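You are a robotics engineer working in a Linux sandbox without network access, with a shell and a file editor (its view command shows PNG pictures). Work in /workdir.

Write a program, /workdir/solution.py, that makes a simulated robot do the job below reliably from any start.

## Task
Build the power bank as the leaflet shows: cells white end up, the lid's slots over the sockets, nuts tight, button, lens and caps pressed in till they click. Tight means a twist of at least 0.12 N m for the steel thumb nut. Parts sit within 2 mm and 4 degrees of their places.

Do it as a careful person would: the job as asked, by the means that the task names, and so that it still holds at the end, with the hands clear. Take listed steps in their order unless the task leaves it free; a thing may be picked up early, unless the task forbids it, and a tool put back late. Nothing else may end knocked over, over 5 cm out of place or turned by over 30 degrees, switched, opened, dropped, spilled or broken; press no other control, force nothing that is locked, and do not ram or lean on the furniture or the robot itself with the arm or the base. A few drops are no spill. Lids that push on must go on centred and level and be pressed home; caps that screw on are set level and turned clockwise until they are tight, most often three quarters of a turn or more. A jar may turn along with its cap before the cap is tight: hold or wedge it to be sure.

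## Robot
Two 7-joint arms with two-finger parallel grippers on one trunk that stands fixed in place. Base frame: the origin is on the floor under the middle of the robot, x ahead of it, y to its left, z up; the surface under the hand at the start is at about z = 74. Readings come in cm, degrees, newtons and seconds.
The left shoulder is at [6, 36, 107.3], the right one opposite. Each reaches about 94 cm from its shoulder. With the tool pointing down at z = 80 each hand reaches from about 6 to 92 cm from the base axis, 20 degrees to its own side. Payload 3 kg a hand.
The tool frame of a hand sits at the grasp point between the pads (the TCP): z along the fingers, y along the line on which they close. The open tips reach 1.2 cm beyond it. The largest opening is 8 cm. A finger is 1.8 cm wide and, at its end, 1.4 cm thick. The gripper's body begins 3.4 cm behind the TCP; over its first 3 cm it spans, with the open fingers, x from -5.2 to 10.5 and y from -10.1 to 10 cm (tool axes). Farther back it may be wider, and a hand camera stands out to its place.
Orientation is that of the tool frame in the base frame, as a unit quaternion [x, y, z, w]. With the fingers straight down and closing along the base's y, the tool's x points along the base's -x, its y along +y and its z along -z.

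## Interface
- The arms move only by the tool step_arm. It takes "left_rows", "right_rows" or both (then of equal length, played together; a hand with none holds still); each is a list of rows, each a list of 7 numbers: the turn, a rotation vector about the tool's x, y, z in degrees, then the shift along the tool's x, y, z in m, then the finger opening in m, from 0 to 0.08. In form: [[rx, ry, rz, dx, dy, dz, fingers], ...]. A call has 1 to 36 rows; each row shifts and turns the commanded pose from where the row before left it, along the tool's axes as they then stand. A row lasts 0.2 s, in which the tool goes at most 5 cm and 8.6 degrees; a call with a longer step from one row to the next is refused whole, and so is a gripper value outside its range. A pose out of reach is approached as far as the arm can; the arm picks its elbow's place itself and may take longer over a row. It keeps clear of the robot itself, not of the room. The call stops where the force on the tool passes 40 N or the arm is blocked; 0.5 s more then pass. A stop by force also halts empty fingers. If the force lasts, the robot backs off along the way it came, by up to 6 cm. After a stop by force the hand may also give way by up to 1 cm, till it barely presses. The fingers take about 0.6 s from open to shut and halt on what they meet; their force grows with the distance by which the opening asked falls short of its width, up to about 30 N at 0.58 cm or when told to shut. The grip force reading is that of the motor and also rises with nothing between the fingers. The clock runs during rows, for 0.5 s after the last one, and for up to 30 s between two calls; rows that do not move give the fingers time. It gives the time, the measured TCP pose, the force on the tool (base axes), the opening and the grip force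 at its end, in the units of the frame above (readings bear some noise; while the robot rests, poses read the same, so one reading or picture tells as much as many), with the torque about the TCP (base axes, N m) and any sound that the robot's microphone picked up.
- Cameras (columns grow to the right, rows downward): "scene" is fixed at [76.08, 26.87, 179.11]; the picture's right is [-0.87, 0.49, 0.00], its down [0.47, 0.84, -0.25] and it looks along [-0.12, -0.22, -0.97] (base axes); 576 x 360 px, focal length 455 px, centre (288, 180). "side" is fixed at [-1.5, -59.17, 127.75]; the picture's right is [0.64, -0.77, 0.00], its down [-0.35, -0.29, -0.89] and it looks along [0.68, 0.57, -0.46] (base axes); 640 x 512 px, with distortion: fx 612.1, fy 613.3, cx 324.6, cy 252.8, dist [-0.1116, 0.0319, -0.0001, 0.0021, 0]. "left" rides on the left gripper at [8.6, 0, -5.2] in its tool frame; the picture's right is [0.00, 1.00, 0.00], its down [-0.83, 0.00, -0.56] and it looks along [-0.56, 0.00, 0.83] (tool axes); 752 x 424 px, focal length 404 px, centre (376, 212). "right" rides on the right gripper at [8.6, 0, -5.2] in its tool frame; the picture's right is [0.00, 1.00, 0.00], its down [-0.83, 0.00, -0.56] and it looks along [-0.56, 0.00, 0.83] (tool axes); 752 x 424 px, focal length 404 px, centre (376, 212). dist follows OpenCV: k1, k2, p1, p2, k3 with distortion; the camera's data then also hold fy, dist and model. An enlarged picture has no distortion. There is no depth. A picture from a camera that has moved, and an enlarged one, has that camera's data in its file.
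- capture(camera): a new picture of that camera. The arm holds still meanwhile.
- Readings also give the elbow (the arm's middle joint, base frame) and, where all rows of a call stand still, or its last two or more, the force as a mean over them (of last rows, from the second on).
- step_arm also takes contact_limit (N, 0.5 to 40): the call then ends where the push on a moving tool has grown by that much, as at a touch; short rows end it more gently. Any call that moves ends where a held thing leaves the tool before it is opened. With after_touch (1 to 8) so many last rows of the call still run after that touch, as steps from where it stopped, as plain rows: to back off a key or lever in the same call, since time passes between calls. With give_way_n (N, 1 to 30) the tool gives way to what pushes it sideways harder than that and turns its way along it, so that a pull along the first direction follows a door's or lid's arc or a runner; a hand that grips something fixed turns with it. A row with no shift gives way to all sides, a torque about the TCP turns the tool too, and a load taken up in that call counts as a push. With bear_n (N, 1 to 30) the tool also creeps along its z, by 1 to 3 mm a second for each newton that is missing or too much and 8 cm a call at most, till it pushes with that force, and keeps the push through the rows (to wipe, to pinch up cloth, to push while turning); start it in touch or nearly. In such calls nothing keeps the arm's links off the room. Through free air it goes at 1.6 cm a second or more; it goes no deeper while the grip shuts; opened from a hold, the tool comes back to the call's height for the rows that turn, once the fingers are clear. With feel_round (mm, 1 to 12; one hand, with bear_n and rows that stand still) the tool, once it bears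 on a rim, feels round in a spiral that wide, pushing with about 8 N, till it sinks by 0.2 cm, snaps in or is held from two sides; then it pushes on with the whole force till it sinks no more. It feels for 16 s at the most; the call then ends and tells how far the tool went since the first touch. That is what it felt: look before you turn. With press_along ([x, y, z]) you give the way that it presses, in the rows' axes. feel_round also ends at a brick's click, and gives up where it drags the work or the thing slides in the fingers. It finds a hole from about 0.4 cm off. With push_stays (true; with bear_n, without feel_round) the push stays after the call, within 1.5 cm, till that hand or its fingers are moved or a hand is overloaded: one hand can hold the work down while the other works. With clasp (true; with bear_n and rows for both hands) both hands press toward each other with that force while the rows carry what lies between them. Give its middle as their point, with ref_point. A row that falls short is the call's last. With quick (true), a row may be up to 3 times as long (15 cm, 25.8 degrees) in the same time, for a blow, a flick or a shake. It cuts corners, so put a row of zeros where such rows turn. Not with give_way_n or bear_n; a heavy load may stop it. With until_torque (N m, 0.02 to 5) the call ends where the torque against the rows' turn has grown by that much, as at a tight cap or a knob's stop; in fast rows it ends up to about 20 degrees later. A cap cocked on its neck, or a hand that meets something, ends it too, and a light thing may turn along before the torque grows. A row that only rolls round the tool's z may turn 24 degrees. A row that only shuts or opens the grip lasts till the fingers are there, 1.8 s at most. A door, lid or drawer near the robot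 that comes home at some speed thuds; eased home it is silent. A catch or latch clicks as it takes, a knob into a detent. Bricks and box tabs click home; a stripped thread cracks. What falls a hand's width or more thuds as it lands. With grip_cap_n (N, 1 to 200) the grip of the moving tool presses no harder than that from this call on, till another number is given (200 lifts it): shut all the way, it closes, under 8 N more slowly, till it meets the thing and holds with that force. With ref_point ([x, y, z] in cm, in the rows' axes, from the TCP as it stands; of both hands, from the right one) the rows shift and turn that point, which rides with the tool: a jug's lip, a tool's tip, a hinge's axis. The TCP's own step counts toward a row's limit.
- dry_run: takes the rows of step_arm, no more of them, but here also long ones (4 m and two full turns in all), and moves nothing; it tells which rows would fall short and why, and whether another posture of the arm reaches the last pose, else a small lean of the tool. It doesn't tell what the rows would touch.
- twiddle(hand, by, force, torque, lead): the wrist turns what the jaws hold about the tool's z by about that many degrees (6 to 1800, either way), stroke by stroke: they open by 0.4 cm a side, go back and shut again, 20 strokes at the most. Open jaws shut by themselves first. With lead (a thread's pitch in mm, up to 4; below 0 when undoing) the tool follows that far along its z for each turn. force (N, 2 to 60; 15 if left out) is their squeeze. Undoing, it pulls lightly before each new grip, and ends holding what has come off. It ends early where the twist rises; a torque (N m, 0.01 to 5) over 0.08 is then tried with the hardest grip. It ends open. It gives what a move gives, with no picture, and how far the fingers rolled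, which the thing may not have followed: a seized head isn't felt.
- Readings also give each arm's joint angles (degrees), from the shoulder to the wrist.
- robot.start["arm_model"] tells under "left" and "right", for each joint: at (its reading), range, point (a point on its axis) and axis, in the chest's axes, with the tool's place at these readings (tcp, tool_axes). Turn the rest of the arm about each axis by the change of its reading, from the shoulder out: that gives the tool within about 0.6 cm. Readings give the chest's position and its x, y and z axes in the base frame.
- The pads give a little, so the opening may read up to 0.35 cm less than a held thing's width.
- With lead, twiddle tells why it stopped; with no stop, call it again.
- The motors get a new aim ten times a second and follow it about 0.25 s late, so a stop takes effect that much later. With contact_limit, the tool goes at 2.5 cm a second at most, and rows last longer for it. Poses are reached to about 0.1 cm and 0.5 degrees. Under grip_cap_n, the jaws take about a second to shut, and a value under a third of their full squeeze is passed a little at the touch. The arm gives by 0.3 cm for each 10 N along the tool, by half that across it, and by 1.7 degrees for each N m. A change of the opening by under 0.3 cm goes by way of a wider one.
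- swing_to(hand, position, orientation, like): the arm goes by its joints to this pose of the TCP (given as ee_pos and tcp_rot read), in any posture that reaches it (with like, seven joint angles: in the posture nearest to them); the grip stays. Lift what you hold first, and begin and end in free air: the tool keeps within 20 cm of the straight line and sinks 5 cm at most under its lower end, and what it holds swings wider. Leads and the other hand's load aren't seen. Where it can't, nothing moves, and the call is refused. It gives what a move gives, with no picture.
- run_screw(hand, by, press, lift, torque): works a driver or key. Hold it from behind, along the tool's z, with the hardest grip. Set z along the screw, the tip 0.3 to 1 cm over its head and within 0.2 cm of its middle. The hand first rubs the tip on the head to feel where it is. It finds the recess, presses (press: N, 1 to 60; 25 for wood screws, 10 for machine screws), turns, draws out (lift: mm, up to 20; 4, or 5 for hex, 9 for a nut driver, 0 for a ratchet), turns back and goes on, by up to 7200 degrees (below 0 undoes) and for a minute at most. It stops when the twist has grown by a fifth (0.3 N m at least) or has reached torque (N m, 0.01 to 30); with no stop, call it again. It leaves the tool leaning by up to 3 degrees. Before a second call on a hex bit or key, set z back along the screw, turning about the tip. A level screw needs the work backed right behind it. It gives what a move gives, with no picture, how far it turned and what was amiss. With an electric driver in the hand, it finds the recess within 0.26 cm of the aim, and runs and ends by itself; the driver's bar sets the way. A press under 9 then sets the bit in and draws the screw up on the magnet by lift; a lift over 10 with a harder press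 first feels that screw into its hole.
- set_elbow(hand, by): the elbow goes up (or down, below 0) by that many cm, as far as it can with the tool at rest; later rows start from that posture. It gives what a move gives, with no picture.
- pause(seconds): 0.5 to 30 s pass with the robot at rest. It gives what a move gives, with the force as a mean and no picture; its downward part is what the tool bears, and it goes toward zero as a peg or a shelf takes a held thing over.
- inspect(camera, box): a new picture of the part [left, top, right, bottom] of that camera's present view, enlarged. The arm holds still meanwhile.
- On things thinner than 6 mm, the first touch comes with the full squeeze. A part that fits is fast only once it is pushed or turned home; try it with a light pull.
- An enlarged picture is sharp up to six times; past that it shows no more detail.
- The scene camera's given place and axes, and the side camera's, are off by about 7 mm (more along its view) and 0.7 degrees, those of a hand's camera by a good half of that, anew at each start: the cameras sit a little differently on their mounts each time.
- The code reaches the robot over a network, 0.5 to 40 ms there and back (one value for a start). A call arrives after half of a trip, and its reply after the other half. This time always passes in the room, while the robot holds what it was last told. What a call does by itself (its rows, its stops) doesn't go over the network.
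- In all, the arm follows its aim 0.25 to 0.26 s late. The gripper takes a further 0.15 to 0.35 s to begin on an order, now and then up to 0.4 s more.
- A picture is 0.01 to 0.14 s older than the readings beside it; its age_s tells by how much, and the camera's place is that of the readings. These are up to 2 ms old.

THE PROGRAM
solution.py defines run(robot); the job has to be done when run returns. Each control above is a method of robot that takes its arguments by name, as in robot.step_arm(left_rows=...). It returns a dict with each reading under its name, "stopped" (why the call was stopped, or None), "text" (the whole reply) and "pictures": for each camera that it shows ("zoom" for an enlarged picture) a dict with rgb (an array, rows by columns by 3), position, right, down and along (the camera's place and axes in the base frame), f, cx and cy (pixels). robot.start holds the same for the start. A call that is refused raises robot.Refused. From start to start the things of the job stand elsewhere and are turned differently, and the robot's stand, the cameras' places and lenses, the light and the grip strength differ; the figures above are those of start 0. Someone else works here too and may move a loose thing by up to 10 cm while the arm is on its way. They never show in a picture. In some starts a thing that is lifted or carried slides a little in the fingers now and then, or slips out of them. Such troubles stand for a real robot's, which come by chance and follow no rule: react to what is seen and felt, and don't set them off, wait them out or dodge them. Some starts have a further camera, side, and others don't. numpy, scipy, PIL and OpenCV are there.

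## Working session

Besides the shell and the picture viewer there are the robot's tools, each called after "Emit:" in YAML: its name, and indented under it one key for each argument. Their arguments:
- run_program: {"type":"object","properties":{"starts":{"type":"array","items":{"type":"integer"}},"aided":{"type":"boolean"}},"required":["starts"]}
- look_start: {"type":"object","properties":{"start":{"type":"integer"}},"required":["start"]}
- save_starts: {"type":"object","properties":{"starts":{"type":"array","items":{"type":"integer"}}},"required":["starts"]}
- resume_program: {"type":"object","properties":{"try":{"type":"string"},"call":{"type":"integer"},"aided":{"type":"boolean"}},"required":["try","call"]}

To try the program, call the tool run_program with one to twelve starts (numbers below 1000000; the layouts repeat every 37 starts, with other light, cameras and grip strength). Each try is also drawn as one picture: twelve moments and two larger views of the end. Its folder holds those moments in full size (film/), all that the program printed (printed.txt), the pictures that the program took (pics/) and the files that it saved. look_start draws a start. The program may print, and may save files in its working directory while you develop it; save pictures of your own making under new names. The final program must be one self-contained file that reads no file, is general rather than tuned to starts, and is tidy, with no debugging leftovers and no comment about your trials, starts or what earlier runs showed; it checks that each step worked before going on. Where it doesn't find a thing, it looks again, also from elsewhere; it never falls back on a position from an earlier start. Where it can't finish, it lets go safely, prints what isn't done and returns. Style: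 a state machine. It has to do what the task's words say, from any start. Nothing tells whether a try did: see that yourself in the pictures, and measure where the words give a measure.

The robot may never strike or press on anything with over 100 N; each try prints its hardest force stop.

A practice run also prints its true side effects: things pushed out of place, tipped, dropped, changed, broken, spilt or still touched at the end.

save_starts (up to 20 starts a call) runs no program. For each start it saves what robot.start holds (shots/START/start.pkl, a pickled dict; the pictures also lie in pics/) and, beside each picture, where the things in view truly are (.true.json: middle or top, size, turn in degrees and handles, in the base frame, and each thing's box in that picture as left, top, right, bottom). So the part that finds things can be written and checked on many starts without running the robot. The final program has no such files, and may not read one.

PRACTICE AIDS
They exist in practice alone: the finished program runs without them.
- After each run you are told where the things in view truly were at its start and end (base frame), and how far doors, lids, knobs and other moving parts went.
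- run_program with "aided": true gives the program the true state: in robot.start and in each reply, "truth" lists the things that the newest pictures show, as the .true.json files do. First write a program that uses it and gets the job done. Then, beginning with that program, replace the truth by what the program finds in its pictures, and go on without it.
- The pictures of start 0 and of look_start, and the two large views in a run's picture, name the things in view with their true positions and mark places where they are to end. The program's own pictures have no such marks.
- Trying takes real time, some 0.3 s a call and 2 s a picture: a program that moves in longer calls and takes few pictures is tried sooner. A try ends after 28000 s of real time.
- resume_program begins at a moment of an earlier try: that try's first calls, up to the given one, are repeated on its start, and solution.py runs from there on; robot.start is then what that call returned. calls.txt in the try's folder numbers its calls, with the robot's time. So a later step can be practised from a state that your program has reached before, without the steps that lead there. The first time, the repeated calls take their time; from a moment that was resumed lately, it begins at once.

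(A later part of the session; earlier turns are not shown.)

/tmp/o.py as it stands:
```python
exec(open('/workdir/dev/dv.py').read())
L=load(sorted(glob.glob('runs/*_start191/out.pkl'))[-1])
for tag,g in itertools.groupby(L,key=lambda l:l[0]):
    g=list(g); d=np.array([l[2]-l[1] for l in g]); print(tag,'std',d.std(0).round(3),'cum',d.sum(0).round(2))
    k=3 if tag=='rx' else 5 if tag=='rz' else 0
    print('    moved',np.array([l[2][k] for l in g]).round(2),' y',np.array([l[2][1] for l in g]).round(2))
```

Emit:
run_program:
  starts: [296,300,305,306,307,308,309,310]
  aided: true

```text
start 296: the program ran to its end; ended at 1671 s after 992 calls; force stops 0; side effects: none; picture: runs/049_start296/film.png
truly, at the start (base frame, cm): lithium cell middle [56.5, 39.7, 77.2], turned 61.0 degrees; lithium cell middle [51.1, 18.5, 77.6], turned -53.0 degrees; lithium cell middle [50.4, 14.1, 77.6], turned -6.0 degrees; lithium cell middle [49.6, 9.8, 77.6], turned 41.0 degrees; lithium cell middle [69.9, 34.7, 77.2], turned 99.0 degrees; lithium cell middle [69.1, 23.9, 77.2], turned -17.0 degrees; lithium cell middle [55.1, 13.3, 77.6], turned -178.0 degrees; lithium cell middle [58.2, 2.9, 77.2], turned -129.0 degrees; upright charging board middle [76.2, -12.0, 77.4], turned -90.0 degrees; contact bar middle [60.7, -37.9, 74.4], turned 8.0 degrees; contact bar middle [81.7, -18.2, 74.4], turned 103.0 degrees; socket board middle [67.5, -12.0, 76.7], turned -90.0 degrees; aluminium sleeve middle [77.5, 24.6, 77.9], turned -53.0 degrees; power bank lid middle [74.5, -26.0, 76.5], turned -90.0 degrees; steel thumb nut middle [62.9, 18.7, 74.6], turned 131.0 degrees; steel thumb nut middle [39.2, -23.1, 74.6], turned -148.0 degrees
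truly, at the end (base frame, cm): lithium cell middle [70.6, 1.8, 78.3], turned 106.0 degrees; lithium cell middle [67.3, 1.8, 78.3], turned 2.0 degrees; lithium cell middle [67.3, 8.1, 78.3], turned 64.0 degrees; lithium cell middle [67.3, 6.0, 78.3], turned 22.0 degrees; lithium cell middle [70.6, 8.1, 78.3], turned 99.0 degrees; lithium cell middle [70.6, 6.0, 78.3], turned -78.0 degrees; lithium cell middle [70.6, 3.9, 78.3], turned 162.0 degrees; lithium cell middle [67.3, 3.9, 78.3], turned 5.0 degrees; upright charging board middle [69.0, 4.9, 78.1], turned -90.0 degrees; contact bar middle [70.6, 4.9, 81.4], turned 90.0 degrees; contact bar middle [67.3, 4.9, 81.4], turned 90.0 degrees; socket board middle [69.0, 4.9, 82.4], turned -90.0 degrees; aluminium sleeve middle [68.9, 5.0, 79.0], turned -90.0 degrees; power bank lid middle [69.0, 5.0, 83.2], turned -90.0 degrees; steel thumb nut middle [69.0, 1.1, 84.2], turned 80.0 degrees; steel thumb nut middle [69.0, 8.7, 84.2], turned -156.0 degrees
The power bank is built.
e(robot)
         ~~~~~^^^^^^^
  File "solution.py", line 2715, in judge
    keep('end',T); b=[t for t in T if t['name']=='power bank base'][0]; D=flat(*b['centre'][:2],TABLE,b['yaw']); out=[]
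                     ~~~~~~~~~~~~~~~~~~~~~~~~~~~~~~~~~~~~~~~~~~~~~~^^^
IndexError: list index out of range

grip 34.3 1671s calls 991 cpu 78 MB 388; #186 the left hand was stopped on its way: stopped in row 12 (left hand): the he; #549 the right hand didn't get hold of the contact bar

start 300: the program ran to its end; ended at 1425 s after 827 calls; force stops 0; side effects: none; picture: runs/049_start300/film.png
truly, at the start (base frame, cm): lithium cell middle [71.1, 38.1, 77.2], turned 86.0 degrees; lithium cell middle [65.6, 28.2, 77.6], turned -51.0 degrees; lithium cell middle [65.0, 23.8, 77.6], turned -4.0 degrees; lithium cell middle [64.4, 19.5, 77.6], turned 43.0 degrees; lithium cell middle [80.1, 29.1, 77.2], turned 6.0 degrees; lithium cell middle [70.4, 27.5, 77.6], turned 137.0 degrees; lithium cell middle [69.8, 23.2, 77.6], turned -176.0 degrees; lithium cell middle [80.5, 7.6, 77.2], turned 56.0 degrees; upright charging board middle [76.2, -12.0, 77.4], turned -90.0 degrees; contact bar middle [61.4, 1.0, 74.4], turned 95.0 degrees; contact bar middle [63.4, -24.7, 75.8], turned 37.0 degrees; socket board middle [67.5, -12.0, 76.7], turned -90.0 degrees; aluminium sleeve middle [52.6, 12.7, 77.9], turned -148.0 degrees; power bank lid middle [74.5, -26.0, 76.5], turned -90.0 degrees; steel thumb nut middle [43.7, -14.3, 74.6], turned -123.0 degrees; steel thumb nut middle [36.2, -18.1, 74.6], turned 180.0 degrees
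truly, at the end (base frame, cm): lithium cell middle [70.7, 8.2, 78.3], turned 102.0 degrees; lithium cell middle [70.7, 4.0, 78.3], turned -88.0 degrees; lithium cell middle [67.4, 1.8, 78.3], turned 34.0 degrees; lithium cell middle [67.4, 6.1, 78.3], turned 35.0 degrees; lithium cell middle [70.7, 1.9, 78.3], turned 52.0 degrees; lithium cell middle [70.7, 6.1, 78.3], turned 101.0 degrees; lithium cell middle [67.4, 8.2, 78.3], turned -108.0 degrees; lithium cell middle [67.4, 4.0, 78.3], turned 11.0 degrees; upright charging board middle [69.0, 5.0, 78.1], turned -90.0 degrees; contact bar middle [67.4, 5.0, 81.4], turned 90.0 degrees; contact bar middle [70.7, 5.0, 81.4], turned 90.0 degrees; socket board middle [69.0, 5.0, 82.4], turned -90.0 degrees; aluminium sleeve middle [69.1, 5.0, 79.0], turned -90.0 degrees; power bank lid middle [69.0, 5.1, 83.2], turned -90.0 degrees; steel thumb nut middle [69.0, 1.2, 84.2], turned -160.0 degrees; steel thumb nut middle [69.0, 8.8, 84.2], turned 172.0 degrees
The power bank is built.
e(robot)
         ~~~~~^^^^^^^
  File "solution.py", line 2715, in judge
    keep('end',T); b=[t for t in T if t['name']=='power bank base'][0]; D=flat(*b['centre'][:2],TABLE,b['yaw']); out=[]
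                     ~~~~~~~~~~~~~~~~~~~~~~~~~~~~~~~~~~~~~~~~~~~~~~^^^
IndexError: list index out of range

grip 28.8 1425s calls 826 cpu 71 MB 407; #494 the sleeve is not where it was seen

start 305: the program ran to its end; ended at 1436 s after 823 calls; force stops 0; side effects: none; picture: runs/049_start305/film.png
truly, at the start (base frame, cm): lithium cell middle [47.8, 33.6, 77.2], turned -102.0 degrees; lithium cell middle [52.5, 27.4, 77.2], turned 84.0 degrees; lithium cell middle [60.6, 20.8, 77.6], turned 4.0 degrees; lithium cell middle [55.9, 7.8, 77.2], turned -178.0 degrees; lithium cell middle [73.9, 32.4, 77.2], turned -32.0 degrees; lithium cell middle [77.5, 26.4, 77.2], turned 9.0 degrees; lithium cell middle [65.4, 20.8, 77.6], turned -168.0 degrees; lithium cell middle [57.5, -5.7, 77.2], turned -60.0 degrees; upright charging board middle [76.2, -17.0, 77.4], turned -90.0 degrees; contact bar middle [63.6, -35.6, 75.8], turned 109.0 degrees; contact bar middle [69.6, -44.8, 74.4], turned -152.0 degrees; socket board middle [67.5, -17.0, 76.7], turned -90.0 degrees; aluminium sleeve middle [78.5, 6.9, 77.9], turned -77.0 degrees; power bank lid middle [74.5, -31.0, 76.5], turned -90.0 degrees; steel thumb nut middle [61.4, -6.4, 74.6], turned -9.0 degrees; steel thumb nut middle [47.8, -17.5, 74.6], turned -174.0 degrees
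truly, at the end (base frame, cm): lithium cell middle [70.7, -1.0, 78.3], turned -147.0 degrees; lithium cell middle [67.4, 3.2, 78.3], turned 145.0 degrees; lithium cell middle [67.4, 1.1, 78.3], turned -11.0 degrees; lithium cell middle [70.7, 3.2, 78.3], turned -133.0 degrees; lithium cell middle [70.6, 1.1, 78.3], turned -79.0 degrees; lithium cell middle [67.4, -3.1, 78.3], turned 53.0 degrees; lithium cell middle [67.4, -1.0, 78.3], turned 176.0 degrees; lithium cell middle [70.7, -3.1, 78.3], turned -105.0 degrees; upright charging board middle [69.0, 0.1, 78.1], turned -90.0 degrees; contact bar middle [67.4, 0.0, 81.4], turned 90.0 degrees; contact bar middle [70.7, 0.0, 81.4], turned -90.0 degrees; socket board middle [69.0, 0.1, 82.4], turned -90.0 degrees; aluminium sleeve middle [69.1, 0.1, 79.0], turned -90.0 degrees; power bank lid middle [69.1, 0.0, 83.2], turned -90.0 degrees; steel thumb nut middle [69.0, -3.8, 84.2], turned -32.0 degrees; steel thumb nut middle [69.0, 3.8, 84.2], turned 148.0 degrees
The power bank is built.
e(robot)
         ~~~~~^^^^^^^
  File "solution.py", line 2715, in judge
    keep('end',T); b=[t for t in T if t['name']=='power bank base'][0]; D=flat(*b['centre'][:2],TABLE,b['yaw']); out=[]
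                     ~~~~~~~~~~~~~~~~~~~~~~~~~~~~~~~~~~~~~~~~~~~~~~^^^
IndexError: list index out of range

grip 29.2 1436s calls 822 cpu 78 MB 367; #716 the right hand didn't get hold of the cap; #818 there is no way to get the cap to its place

start 306: the program ran to its end; ended at 1383 s after 788 calls; force stops 0; side effects: none; picture: runs/049_start306/film.png
truly, at the start (base frame, cm): lithium cell middle [62.8, 38.8, 77.2], turned 81.0 degrees; lithium cell middle [60.6, 30.2, 77.6], turned -43.0 degrees; lithium cell middle [45.4, 16.4, 77.2], turned 103.0 degrees; lithium cell middle [60.6, 21.4, 77.6], turned 51.0 degrees; lithium cell middle [65.4, 34.6, 77.6], turned 98.0 degrees; lithium cell middle [65.4, 30.2, 77.6], turned 145.0 degrees; lithium cell middle [65.4, 25.8, 77.6], turned -168.0 degrees; lithium cell middle [56.8, 7.9, 77.2], turned 49.0 degrees; upright charging board middle [76.2, -12.0, 77.4], turned -90.0 degrees; contact bar middle [65.4, -21.7, 75.8], turned 42.0 degrees; contact bar middle [80.2, -36.7, 74.4], turned -165.0 degrees; socket board middle [67.5, -12.0, 76.7], turned -90.0 degrees; aluminium sleeve middle [81.7, 40.6, 77.9], turned 67.0 degrees; power bank lid middle [74.5, -26.0, 76.5], turned -90.0 degrees; steel thumb nut middle [53.4, -23.7, 74.6], turned 140.0 degrees; steel thumb nut middle [70.8, 16.1, 74.6], turned -161.0 degrees
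truly, at the end (base frame, cm): lithium cell middle [70.6, 6.0, 78.3], turned 37.0 degrees; lithium cell middle [67.3, 4.0, 78.3], turned -73.0 degrees; lithium cell middle [70.6, 1.8, 78.3], turned 29.0 degrees; lithium cell middle [70.6, 3.9, 78.3], turned 21.0 degrees; lithium cell middle [67.3, 8.1, 78.3], turned 143.0 degrees; lithium cell middle [67.3, 6.1, 78.3], turned 115.0 degrees; lithium cell middle [67.3, 1.8, 78.3], turned -123.0 degrees; lithium cell middle [70.6, 8.1, 78.3], turned 94.0 degrees; upright charging board middle [68.9, 5.0, 78.1], turned -90.0 degrees; contact bar middle [70.6, 5.0, 81.4], turned 90.0 degrees; contact bar middle [67.3, 5.0, 81.4], turned -90.0 degrees; socket board middle [69.0, 5.0, 82.4], turned -90.0 degrees; aluminium sleeve middle [68.9, 5.0, 79.0], turned 90.0 degrees; power bank lid middle [69.0, 5.0, 83.2], turned -90.0 degrees; steel thumb nut middle [69.0, 8.8, 84.2], turned 171.0 degrees; steel thumb nut middle [69.0, 1.2, 84.2], turned 168.0 degrees
The power bank is built.
e(robot)
         ~~~~~^^^^^^^
  File "solution.py", line 2715, in judge
    keep('end',T); b=[t for t in T if t['name']=='power bank base'][0]; D=flat(*b['centre'][:2],TABLE,b['yaw']); out=[]
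                     ~~~~~~~~~~~~~~~~~~~~~~~~~~~~~~~~~~~~~~~~~~~~~~^^^
IndexError: list index out of range

grip 12.5 1382s calls 787 cpu 57 MB 370

start 307: the program ran to its end; ended at 1313 s after 994 calls; force stops 0; side effects: none; picture: runs/049_start307/film.png
truly, at the start (base frame, cm): lithium cell middle [50.8, 37.1, 77.2], turned 27.0 degrees; lithium cell middle [55.1, 19.4, 77.6], turned -11.0 degrees; lithium cell middle [54.7, 13.2, 77.2], turned 28.0 degrees; lithium cell middle [59.8, 12.0, 77.6], turned 83.0 degrees; lithium cell middle [71.7, 37.7, 77.2], turned -74.0 degrees; lithium cell middle [59.1, 22.0, 77.6], turned 177.0 degrees; lithium cell middle [73.1, 11.7, 77.2], turned 93.0 degrees; lithium cell middle [77.5, 16.8, 77.2], turned -46.0 degrees; upright charging board middle [76.2, -17.0, 77.4], turned -90.0 degrees; contact bar middle [86.1, -32.0, 74.4], turned 70.0 degrees; contact bar middle [50.4, -2.5, 74.4], turned 83.0 degrees; socket board middle [67.5, -17.0, 76.7], turned -90.0 degrees; aluminium sleeve middle [90.0, 28.5, 77.9], turned -39.0 degrees; power bank lid middle [74.5, -31.0, 76.5], turned -90.0 degrees; steel thumb nut middle [58.6, -27.9, 76.0], turned 171.0 degrees; steel thumb nut middle [72.3, -43.6, 74.6], turned -49.0 degrees
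truly, at the end (base frame, cm): lithium cell middle [70.7, -1.1, 78.3], turned -19.0 degrees; lithium cell middle [67.3, -1.0, 78.3], turned -33.0 degrees; lithium cell middle [70.7, -3.2, 78.3], turned -32.0 degrees; lithium cell middle [67.3, -3.2, 78.3], turned 141.0 degrees; lithium cell middle [70.7, 1.0, 78.3], turned -120.0 degrees; lithium cell middle [67.4, 1.0, 78.3], turned 160.0 degrees; lithium cell middle [67.4, 3.2, 78.3], turned 166.0 degrees; lithium cell middle [70.7, 3.1, 78.3], turned -16.0 degrees; upright charging board middle [68.9, 0.0, 78.1], turned -90.0 degrees; contact bar middle [67.4, 0.0, 81.4], turned 90.0 degrees; contact bar middle [70.7, -0.1, 81.4], turned 90.0 degrees; socket board middle [69.0, 0.0, 82.4], turned -90.0 degrees; aluminium sleeve middle [69.0, 0.0, 79.0], turned -90.0 degrees; power bank lid middle [69.0, 0.0, 83.2], turned -90.0 degrees; steel thumb nut middle [52.1, -4.0, 74.6], turned -131.0 degrees; steel thumb nut middle [69.0, 3.8, 84.7], turned -32.0 degrees
Stopped because the nut doesn't get to its place. Not put in: 2 x nut, 1 x button, 1 x lens, 2 x cap.
e(robot)
         ~~~~~^^^^^^^
  File "solution.py", line 2715, in judge
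    keep('end',T); b=[t for t in T if t['name']=='power bank base'][0]; D=flat(*b['centre'][:2],TABLE,b['yaw']); out=[]
                     ~~~~~~~~~~~~~~~~~~~~~~~~~~~~~~~~~~~~~~~~~~~~~~^^^
IndexError: list index out of range

grip 26.2 1313s calls 993 cpu 157 MB 376; #421 the right hand was stopped on its way: stopped in row 4 (right hand): the h; #641 the nut has left the right hand; #756 the right hand was stopped on its way: stopped in row 17 (right hand): the ; #988 the nut doesn't get to its place

start 308: the program ran to its end; ended at 1787 s after 1184 calls; force stops 0; side effects: none; picture: runs/049_start308/film.png
truly, at the start (base frame, cm): lithium cell middle [60.8, 30.1, 77.2], turned -143.0 degrees; lithium cell middle [54.8, 18.5, 77.2], turned 137.0 degrees; lithium cell middle [62.6, 9.9, 77.6], turned -1.0 degrees; lithium cell middle [55.3, 0.3, 77.2], turned -3.0 degrees; lithium cell middle [56.7, 28.2, 77.2], turned -123.0 degrees; lithium cell middle [67.8, 13.8, 77.6], turned 140.0 degrees; lithium cell middle [67.4, 9.5, 77.6], turned -173.0 degrees; lithium cell middle [64.7, -0.7, 77.2], turned 177.0 degrees; upright charging board middle [76.2, -27.0, 77.4], turned -90.0 degrees; contact bar middle [79.8, -15.7, 74.4], turned -151.0 degrees; contact bar middle [81.4, -31.9, 74.4], turned 102.0 degrees; socket board middle [67.5, -27.0, 76.7], turned -90.0 degrees; aluminium sleeve middle [77.9, -0.3, 77.9], turned 106.0 degrees; power bank lid middle [74.5, -41.0, 76.5], turned -90.0 degrees; steel thumb nut middle [58.5, -15.3, 74.6], turned 43.0 degrees; steel thumb nut middle [60.1, -4.8, 74.6], turned -65.0 degrees
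truly, at the end (base frame, cm): lithium cell middle [67.4, -6.9, 78.3], turned -114.0 degrees; lithium cell middle [70.6, -13.2, 78.3], turned 91.0 degrees; lithium cell middle [70.6, -11.1, 78.3], turned 34.0 degrees; lithium cell middle [70.7, -9.0, 78.3], turned 11.0 degrees; lithium cell middle [67.3, -13.2, 78.3], turned -79.0 degrees; lithium cell middle [67.4, -8.9, 78.3], turned 129.0 degrees; lithium cell middle [67.4, -11.0, 78.3], turned 172.0 degrees; lithium cell middle [70.7, -6.8, 78.3], turned -124.0 degrees; upright charging board middle [69.0, -10.0, 78.1], turned -91.0 degrees; contact bar middle [70.6, -10.0, 81.4], turned -91.0 degrees; contact bar middle [67.4, -10.0, 81.4], turned -90.0 degrees; socket board middle [69.0, -10.0, 82.4], turned -91.0 degrees; aluminium sleeve middle [69.0, -10.0, 79.0], turned 90.0 degrees; power bank lid middle [69.0, -10.0, 83.2], turned -91.0 degrees; steel thumb nut middle [69.0, -6.2, 84.2], turned 25.0 degrees; steel thumb nut middle [69.0, -13.8, 84.2], turned -44.0 degrees
The power bank is built.
e(robot)
         ~~~~~^^^^^^^
  File "solution.py", line 2715, in judge
    keep('end',T); b=[t for t in T if t['name']=='power bank base'][0]; D=flat(*b['centre'][:2],TABLE,b['yaw']); out=[]
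                     ~~~~~~~~~~~~~~~~~~~~~~~~~~~~~~~~~~~~~~~~~~~~~~^^^
IndexError: list index out of range

grip 15.0 1787s calls 1183 cpu 109 MB 442; #232 the right hand was stopped on its way: stopped in row 2 (right hand): the h; #567 the socket board is not where it was seen; #626 the socket board lies otherwise than it was thought to; #871 the right hand didn't get hold of the cap; #932 the right hand didn't get hold of the cap; #1043 the right hand was stopped on its way: stopped in row 10 (right hand): the

start 309: the program ran to its end; ended at 1542 s after 923 calls; force stops 0; side effects: none; picture: runs/049_start309/film.png
truly, at the start (base frame, cm): lithium cell middle [63.4, 39.9, 77.2], turned 147.0 degrees; lithium cell middle [62.8, 14.3, 77.6], turned -13.0 degrees; lithium cell middle [65.0, 10.4, 77.6], turned 34.0 degrees; lithium cell middle [67.2, 6.6, 77.6], turned 81.0 degrees; lithium cell middle [93.3, 19.6, 77.2], turned 158.0 degrees; lithium cell middle [67.0, 16.7, 77.6], turned 175.0 degrees; lithium cell middle [69.2, 12.8, 77.6], turned -138.0 degrees; lithium cell middle [78.7, 3.3, 77.2], turned -83.0 degrees; upright charging board middle [76.2, -22.0, 77.4], turned -90.0 degrees; contact bar middle [48.3, -31.0, 74.4], turned 171.0 degrees; contact bar middle [44.2, -17.8, 74.4], turned 99.0 degrees; socket board middle [67.5, -22.0, 76.7], turned -90.0 degrees; aluminium sleeve middle [50.0, -2.6, 77.9], turned 5.0 degrees; power bank lid middle [74.5, -36.0, 76.5], turned -90.0 degrees; steel thumb nut middle [58.9, -9.7, 74.6], turned 15.0 degrees; steel thumb nut middle [53.6, -46.6, 74.6], turned 113.0 degrees
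truly, at the end (base frame, cm): lithium cell middle [70.7, -1.8, 78.3], turned 163.0 degrees; lithium cell middle [70.7, -6.0, 78.3], turned -11.0 degrees; lithium cell middle [70.7, -3.9, 78.3], turned 34.0 degrees; lithium cell middle [70.6, -8.1, 78.3], turned 33.0 degrees; lithium cell middle [67.4, -1.9, 78.3], turned -124.0 degrees; lithium cell middle [67.4, -8.2, 78.3], turned -93.0 degrees; lithium cell middle [67.4, -4.0, 78.3], turned -126.0 degrees; upright charging board middle [68.9, -5.0, 78.1], turned -90.0 degrees; contact bar middle [67.4, -5.0, 81.4], turned -90.0 degrees; contact bar middle [70.6, -4.9, 81.4], turned 90.0 degrees; socket board middle [69.0, -5.0, 82.4], turned -90.0 degrees; aluminium sleeve middle [69.0, -5.0, 79.0], turned 90.0 degrees; power bank lid middle [69.0, -5.0, 83.2], turned -90.0 degrees; steel thumb nut middle [69.0, -8.8, 84.2], turned 6.0 degrees; steel thumb nut middle [69.0, -1.2, 84.2], turned 116.0 degrees; power button middle [70.7, -3.7, 83.8], turned 141.0 degrees
The power bank is built.
e(robot)
         ~~~~~^^^^^^^
  File "solution.py", line 2715, in judge
    keep('end',T); b=[t for t in T if t['name']=='power bank base'][0]; D=flat(*b['centre'][:2],TABLE,b['yaw']); out=[]
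                     ~~~~~~~~~~~~~~~~~~~~~~~~~~~~~~~~~~~~~~~~~~~~~~^^^
IndexError: list index out of range

grip 26.2 1542s calls 922 cpu 89 MB 414; #324 the cell didn't come along: stopped in row 2 (left hand): the held thing le; #537 the right hand was stopped on its way: stopped in row 2 (right hand): the h; #694 the right hand didn't get hold of the button

start 310: the program ran to its end; ended at 1395 s after 773 calls; force stops 0; side effects: none; picture: runs/049_start310/film.png
truly, at the start (base frame, cm): lithium cell middle [59.4, 20.2, 77.2], turned -134.0 degrees; lithium cell middle [64.4, 17.7, 77.6], turned -18.0 degrees; lithium cell middle [66.2, 13.7, 77.6], turned 29.0 degrees; lithium cell middle [68.1, 9.7, 77.6], turned 76.0 degrees; lithium cell middle [84.8, 20.4, 77.2], turned -138.0 degrees; lithium cell middle [68.7, 19.8, 77.6], turned 170.0 degrees; lithium cell middle [70.6, 15.8, 77.6], turned -143.0 degrees; lithium cell middle [84.9, -10.4, 77.2], turned -27.0 degrees; upright charging board middle [81.2, -27.0, 77.4], turned -90.0 degrees; contact bar middle [66.3, -58.5, 74.4], turned -177.0 degrees; contact bar middle [58.4, -26.7, 75.3], turned 149.0 degrees; socket board middle [72.5, -27.0, 76.7], turned -90.0 degrees; aluminium sleeve middle [61.2, -5.1, 77.9], turned -27.0 degrees; power bank lid middle [79.5, -41.0, 76.5], turned -90.0 degrees; steel thumb nut middle [52.3, -38.2, 74.6], turned 10.0 degrees; steel thumb nut middle [86.4, -21.4, 74.6], turned 99.0 degrees
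truly, at the end (base frame, cm): lithium cell middle [75.7, -6.8, 78.3], turned -89.0 degrees; lithium cell middle [72.4, -13.2, 78.3], turned 62.0 degrees; lithium cell middle [75.7, -8.9, 78.3], turned 34.0 degrees; lithium cell middle [75.6, -13.1, 78.3], turned 36.0 degrees; lithium cell middle [72.4, -11.0, 78.3], turned 131.0 degrees; lithium cell middle [72.4, -6.8, 78.3], turned 69.0 degrees; lithium cell middle [72.4, -8.9, 78.3], turned -144.0 degrees; lithium cell middle [75.7, -11.0, 78.3], turned 18.0 degrees; upright charging board middle [73.9, -10.0, 78.1], turned -90.0 degrees; contact bar middle [75.7, -10.0, 81.4], turned -90.0 degrees; contact bar middle [72.4, -10.0, 81.4], turned -90.0 degrees; socket board middle [74.0, -10.0, 82.4], turned -90.0 degrees; aluminium sleeve middle [74.0, -10.0, 79.0], turned -90.0 degrees; power bank lid middle [74.0, -10.0, 83.2], turned -90.0 degrees; steel thumb nut middle [74.0, -6.2, 84.2], turned 5.0 degrees; steel thumb nut middle [74.0, -13.8, 84.2], turned 104.0 degrees
The power bank is built.
e(robot)
         ~~~~~^^^^^^^
  File "solution.py", line 2715, in judge
    keep('end',T); b=[t for t in T if t['name']=='power bank base'][0]; D=flat(*b['centre'][:2],TABLE,b['yaw']); out=[]
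                     ~~~~~~~~~~~~~~~~~~~~~~~~~~~~~~~~~~~~~~~~~~~~~~^^^
IndexError: list index out of range

grip 16.5 1395s calls 772 cpu 74 MB 373
```

```bash
cd /workdir; for s in 306 308 310 296; do echo $s; grep -h " twid " runs/049_start$s/log.txt | sed -E "s/.*\{'by': ([0-9]+).*'torque': ([0-9.]+).*\} /\1 \2 /; s/fingers rolled: //; s/strokes: //; s/stopped: the twist at the wrist //; s/ to the torque asked for//" | tr '\n' ';'; echo; done; W=190 dev/ev 049_start307 625 995 | grep -v "^ look#.* examine\|^ as thought" | head -70
```

```text
306
700 0.14 700.0 | 6;1500 0.14 1070.0 | 7;1500 0.14 389.0 | 5 | rose;60 0.22 60.0 | 1;60 0.14 2.0 | 2 | rose;700 0.14 700.0 | 5;1500 0.14 900.0 | 6;1500 0.14 580.0 | 6 | rose;60 0.22 60.0 | 1;60 0.14 2.0 | 2 | rose;
308
700 0.14 700.0 | 5;1500 0.14 910.0 | 6;1500 0.14 569.0 | 6 | rose;60 0.22 60.0 | 1;60 0.14 2.0 | 2 | rose;700 0.14 700.0 | 5;1500 0.14 910.0 | 6;1500 0.14 570.0 | 6 | rose;60 0.22 60.0 | 1;60 0.14 2.0 | 2 | rose;
310
700 0.14 700.0 | 5;1500 0.14 900.0 | 6;1500 0.14 569.0 | 6 | rose;60 0.22 60.0 | 1;60 0.14 1.0 | 2 | rose;700 0.14 700.0 | 5;1500 0.14 900.0 | 6;1500 0.14 569.0 | 6 | rose;60 0.22 60.0 | 3;60 0.14 1.0 | 2 | rose;
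296
700 0.14 700.0 | 5;1500 0.14 900.0 | 6;1500 0.14 569.0 | 6 | rose;60 0.22 36.0 | 2 | rose;700 0.14 700.0 | 5;1500 0.14 910.0 | 6;1500 0.14 559.0 | 6 | rose;60 0.22 2.0 | 2 | rose;
 look#625 hand nut score 0.10 moved [-0. -0.02 -0.03 -0.02 0.02 -0. ]
== #625 808s measure nut(14)
 look#632 two nut score 0.87 moved [-0.03 0.82 -0.8 -0.07 -0.09 -0.09]
 route ('nut', '+z', ([69. , 3.8 , 84.27])) carryRt0y75o3.20^0.00c0.0
 look#638 hand nut score 0.93 moved [0. -0. -0. -0.06 0.07 0. ]
 #641 831s step R9 69.04,3.82,12.63 err[0.03 0.01 0.78] F[0.1 0.2 -0.3] w0.01  cl4.0 @row 5: the held thing left the tool
!! SETBACK the nut has left the right hand
== #641 831s recover nut(14)
== #679 848s take_stock nut(14)
 stock cap+z@53.3,-23.6:0.96 cap+z@79.4,-42.5:0.90 butt-z@58.9,6.4:0.74 nut+z@58.6,-27.9:0.68 lens-z@73.7,-7.6:0.61 nut+y~34@67.2,-5.5:0.31 missing []
 route ('nut', '+z', ([58.61, -27.9 , 76.04])) pickRt0y60o3.20^0.00c0.0 > carryRt0y75o3.20^0.00c0.0
 look#691 hover nut score 0.95 moved [0. -0.02 0. 0.01 -0.02 -0.09]
 route ('nut', '+z', ([69. , 3.8 , 84.27])) carryRt0y75o3.20^0.00c0.0
 look#705 hand nut score 0.94 moved [0. -0.02 0.01 -0.22 -0.55 -0. ]
== #707 901s measure nut(14)
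 look#714 two nut score 0.88 moved [0.01 -0.01 -0. -0.34 0.08 0.08]
 route ('nut', '+z', ([69. , 3.8 , 84.27])) carryRt0y75o3.20^0.00c0.1
 look#720 hand nut score 0.92 moved [-0.01 -0.03 0.01 -0.18 0.08 -0. ]
 route ('nut', '+z', ([69. , 3.8 , 84.27])) carryRt0y75o3.20^0.00c0.1
 look#725 hand nut score 0.91 moved [-0. -0.01 0.01 0.08 0.11 -0. ]
 route ('nut', '+z', ([69. , 3.8 , 84.27])) carryRt0y75o3.20^0.00c0.1
 look#730 hand nut score 0.93 moved [-0. -0.01 0.01 0.2 0.1 -0. ]
== #732 928s measure nut(14)
 look#739 two nut score 0.85 moved [-0.01 -0.01 0.02 0.05 -0.12 -0.13]
 route ('nut', '+z', ([69. , 3.8 , 84.27])) carryRt0y75o3.20^0.00c0.1
 route ('nut', '+z', ([69. , 3.8 , 84.27])) carryRt0y75o3.20^0.00c0.1
 route ('nut', '+z', ([69. , 3.8 , 84.27])) carryRt0y75o3.20^0.00c0.1
== #754 956s measure nut(14)
 #756 960s step R22 55.99,-0.89,17.30 err[3.99 1.11 -0.7 ] F[0.1 0.2 0. ] w0.0  heard: thud | @row 17: the held thing left the tool
!! SETBACK the right hand was stopped on its way: @row 17: the held thing left the tool
== #756 960s recover nut(14)
== #793 976s take_stock nut(14)
 stock cap+z@79.4,-42.5:0.94 cap+z@53.3,-23.6:0.83 butt-z@58.9,6.4:0.68 lens-z@73.7,-7.6:0.60 nut-x~23@67.9,-5.8:0.35 nut+z@45.5,26.8:0.66 missing []
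 route ('nut', '+z', ([45.52, 26.91, 74.35])) pickLt0y-60o3.20^0.00c0.3 > carryLt0y-75o3.20^0.00c0.0
 look#883 hover nut score 0.83 moved [0.01 -0. -0. -0.01 -0. 0.4 ]
 route ('nut', '+z', ([69. , 3.8 , 84.27])) carryLt0y-75o3.20^0.00c0.0
 look#894 hand nut score 0.69 moved [0. 0.04 -0.01 0.38 0.16 0. ]
 route ('nut', '+z', ([69. , 3.8 , 84.27])) carryLt0y-75o3.20^0.00c0.0
 look#899 hand nut score 0.69 moved [-0.01 0.03 -0.01 0.54 0.55 0. ]
 route ('nut', '+z', ([69. , 3.8 , 84.27])) carryLt0y-75o3.20^0.00c0.0
 look#904 hand nut score 0.69 moved [-0. 0.04 -0. 0.55 0.32 0. ]
== #906 1192s measure nut(14)
 look#913 two nut score 0.55 moved [0.01 -0. -0.01 -0.16 -0.02 0.06]
 route ('nut', '+z', ([69. , 3.8 , 84.27])) carryLt0y-75o3.20^0.00c0.0
 look#919 hand nut score 0.71 moved [-0.01 0.04 0. 0.61 0.23 0. ]
 route ('nut', '+z', ([69. , 3.8 , 84.27])) carryLt0y-75o3.20^0.00c0.0
 look#924 hand nut score 0.30 moved [0.01 -0.01 0.03 -0.09 -0.07 0. ]
== #924 1216s measure nut(14)
 look#931 two nut score 0.52 moved [0.01 -0.14 -0.3 4.64 0.3 -0.27]
 route ('nut', '+z', ([69. , 3.8 , 84.27])) carryLt5y-75o3.20^0.00c0.6
 route ('nut', '+z', ([69. , 3.8 , 84.27])) carryLt5y-75o3.20^0.00c0.6
== #942 1241s measure nut(14)
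 look#949 two nut score 0.57 moved [0. -0.15 -0.04 -4.05 0.27 -0.33]
 route ('nut', '+z', ([69. , 3.8 , 84.27])) carryLt1y-75o3.20^0.00c0.1
 route ('nut', '+z', ([69. , 3.8 , 84.27])) carryLt1y-75o3.20^0.00c0.1
 route ('nut', '+z', ([69. , 3.8 , 84.27])) carryLt1y-75o3.20^0.00c0.1
== #964 1270s measure nut(14)
 look#971 two nut score 0.58 moved [0.02 0. 0.01 -0.21 0.05 -0.09]
 route ('nut', '+z', ([69. , 3.8 , 84.27])) carryLt1y-75o3.20^0.00c0.1
 route ('nut', '+z', ([69. , 3.8 , 84.27])) carryLt1y-75o3.20^0.00c0.1
!! SETBACK the nut doesn't get to its place
== #988 1307s recover nut(14)
```

```bash
cd /workdir && ls && mkdir -p backup/c2100 && cp src/*.py backup/c2100/ && wc src/*.py && ls runs | tail -20 && cat dev/o.py && cat dev/mk
```

```text
__pycache__
backup
data
dev
pics
runs
shots
solution.py
src
start0
v
   107    309   2564 src/a_geometry.py
   156   1055   8020 src/b_shapes.py
   134    799   5694 src/c_models.py
   321   2046  17258 src/d_vision.py
   217   1245  10906 src/e_robot.py
   225   1511  11552 src/f_kinds.py
   277   1925  16090 src/g_finding.py
    96    637   5192 src/h_room.py
   383   2711  22101 src/i_plan.py
   170   1161   9837 src/j_looking.py
   425   2232  21528 src/k_job.py
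  2511  15631 130742 total
043_start293
044_start297
044_start298
044_start299
044_start301
044_start302
044_start303
044_start304
045_start297
046_start297
047_start297
048_start297
049_start296
049_start300
049_start305
049_start306
049_start307
049_start308
049_start309
049_start310
SKIP=True; MAX_SETBACKS=5
C=('carry',)
DROPS={}
#!/bin/bash
cd /workdir; cat src/*.py dev/xl.py "$@" > solution.py; python3 -m py_compile solution.py && wc -l solution.py
```

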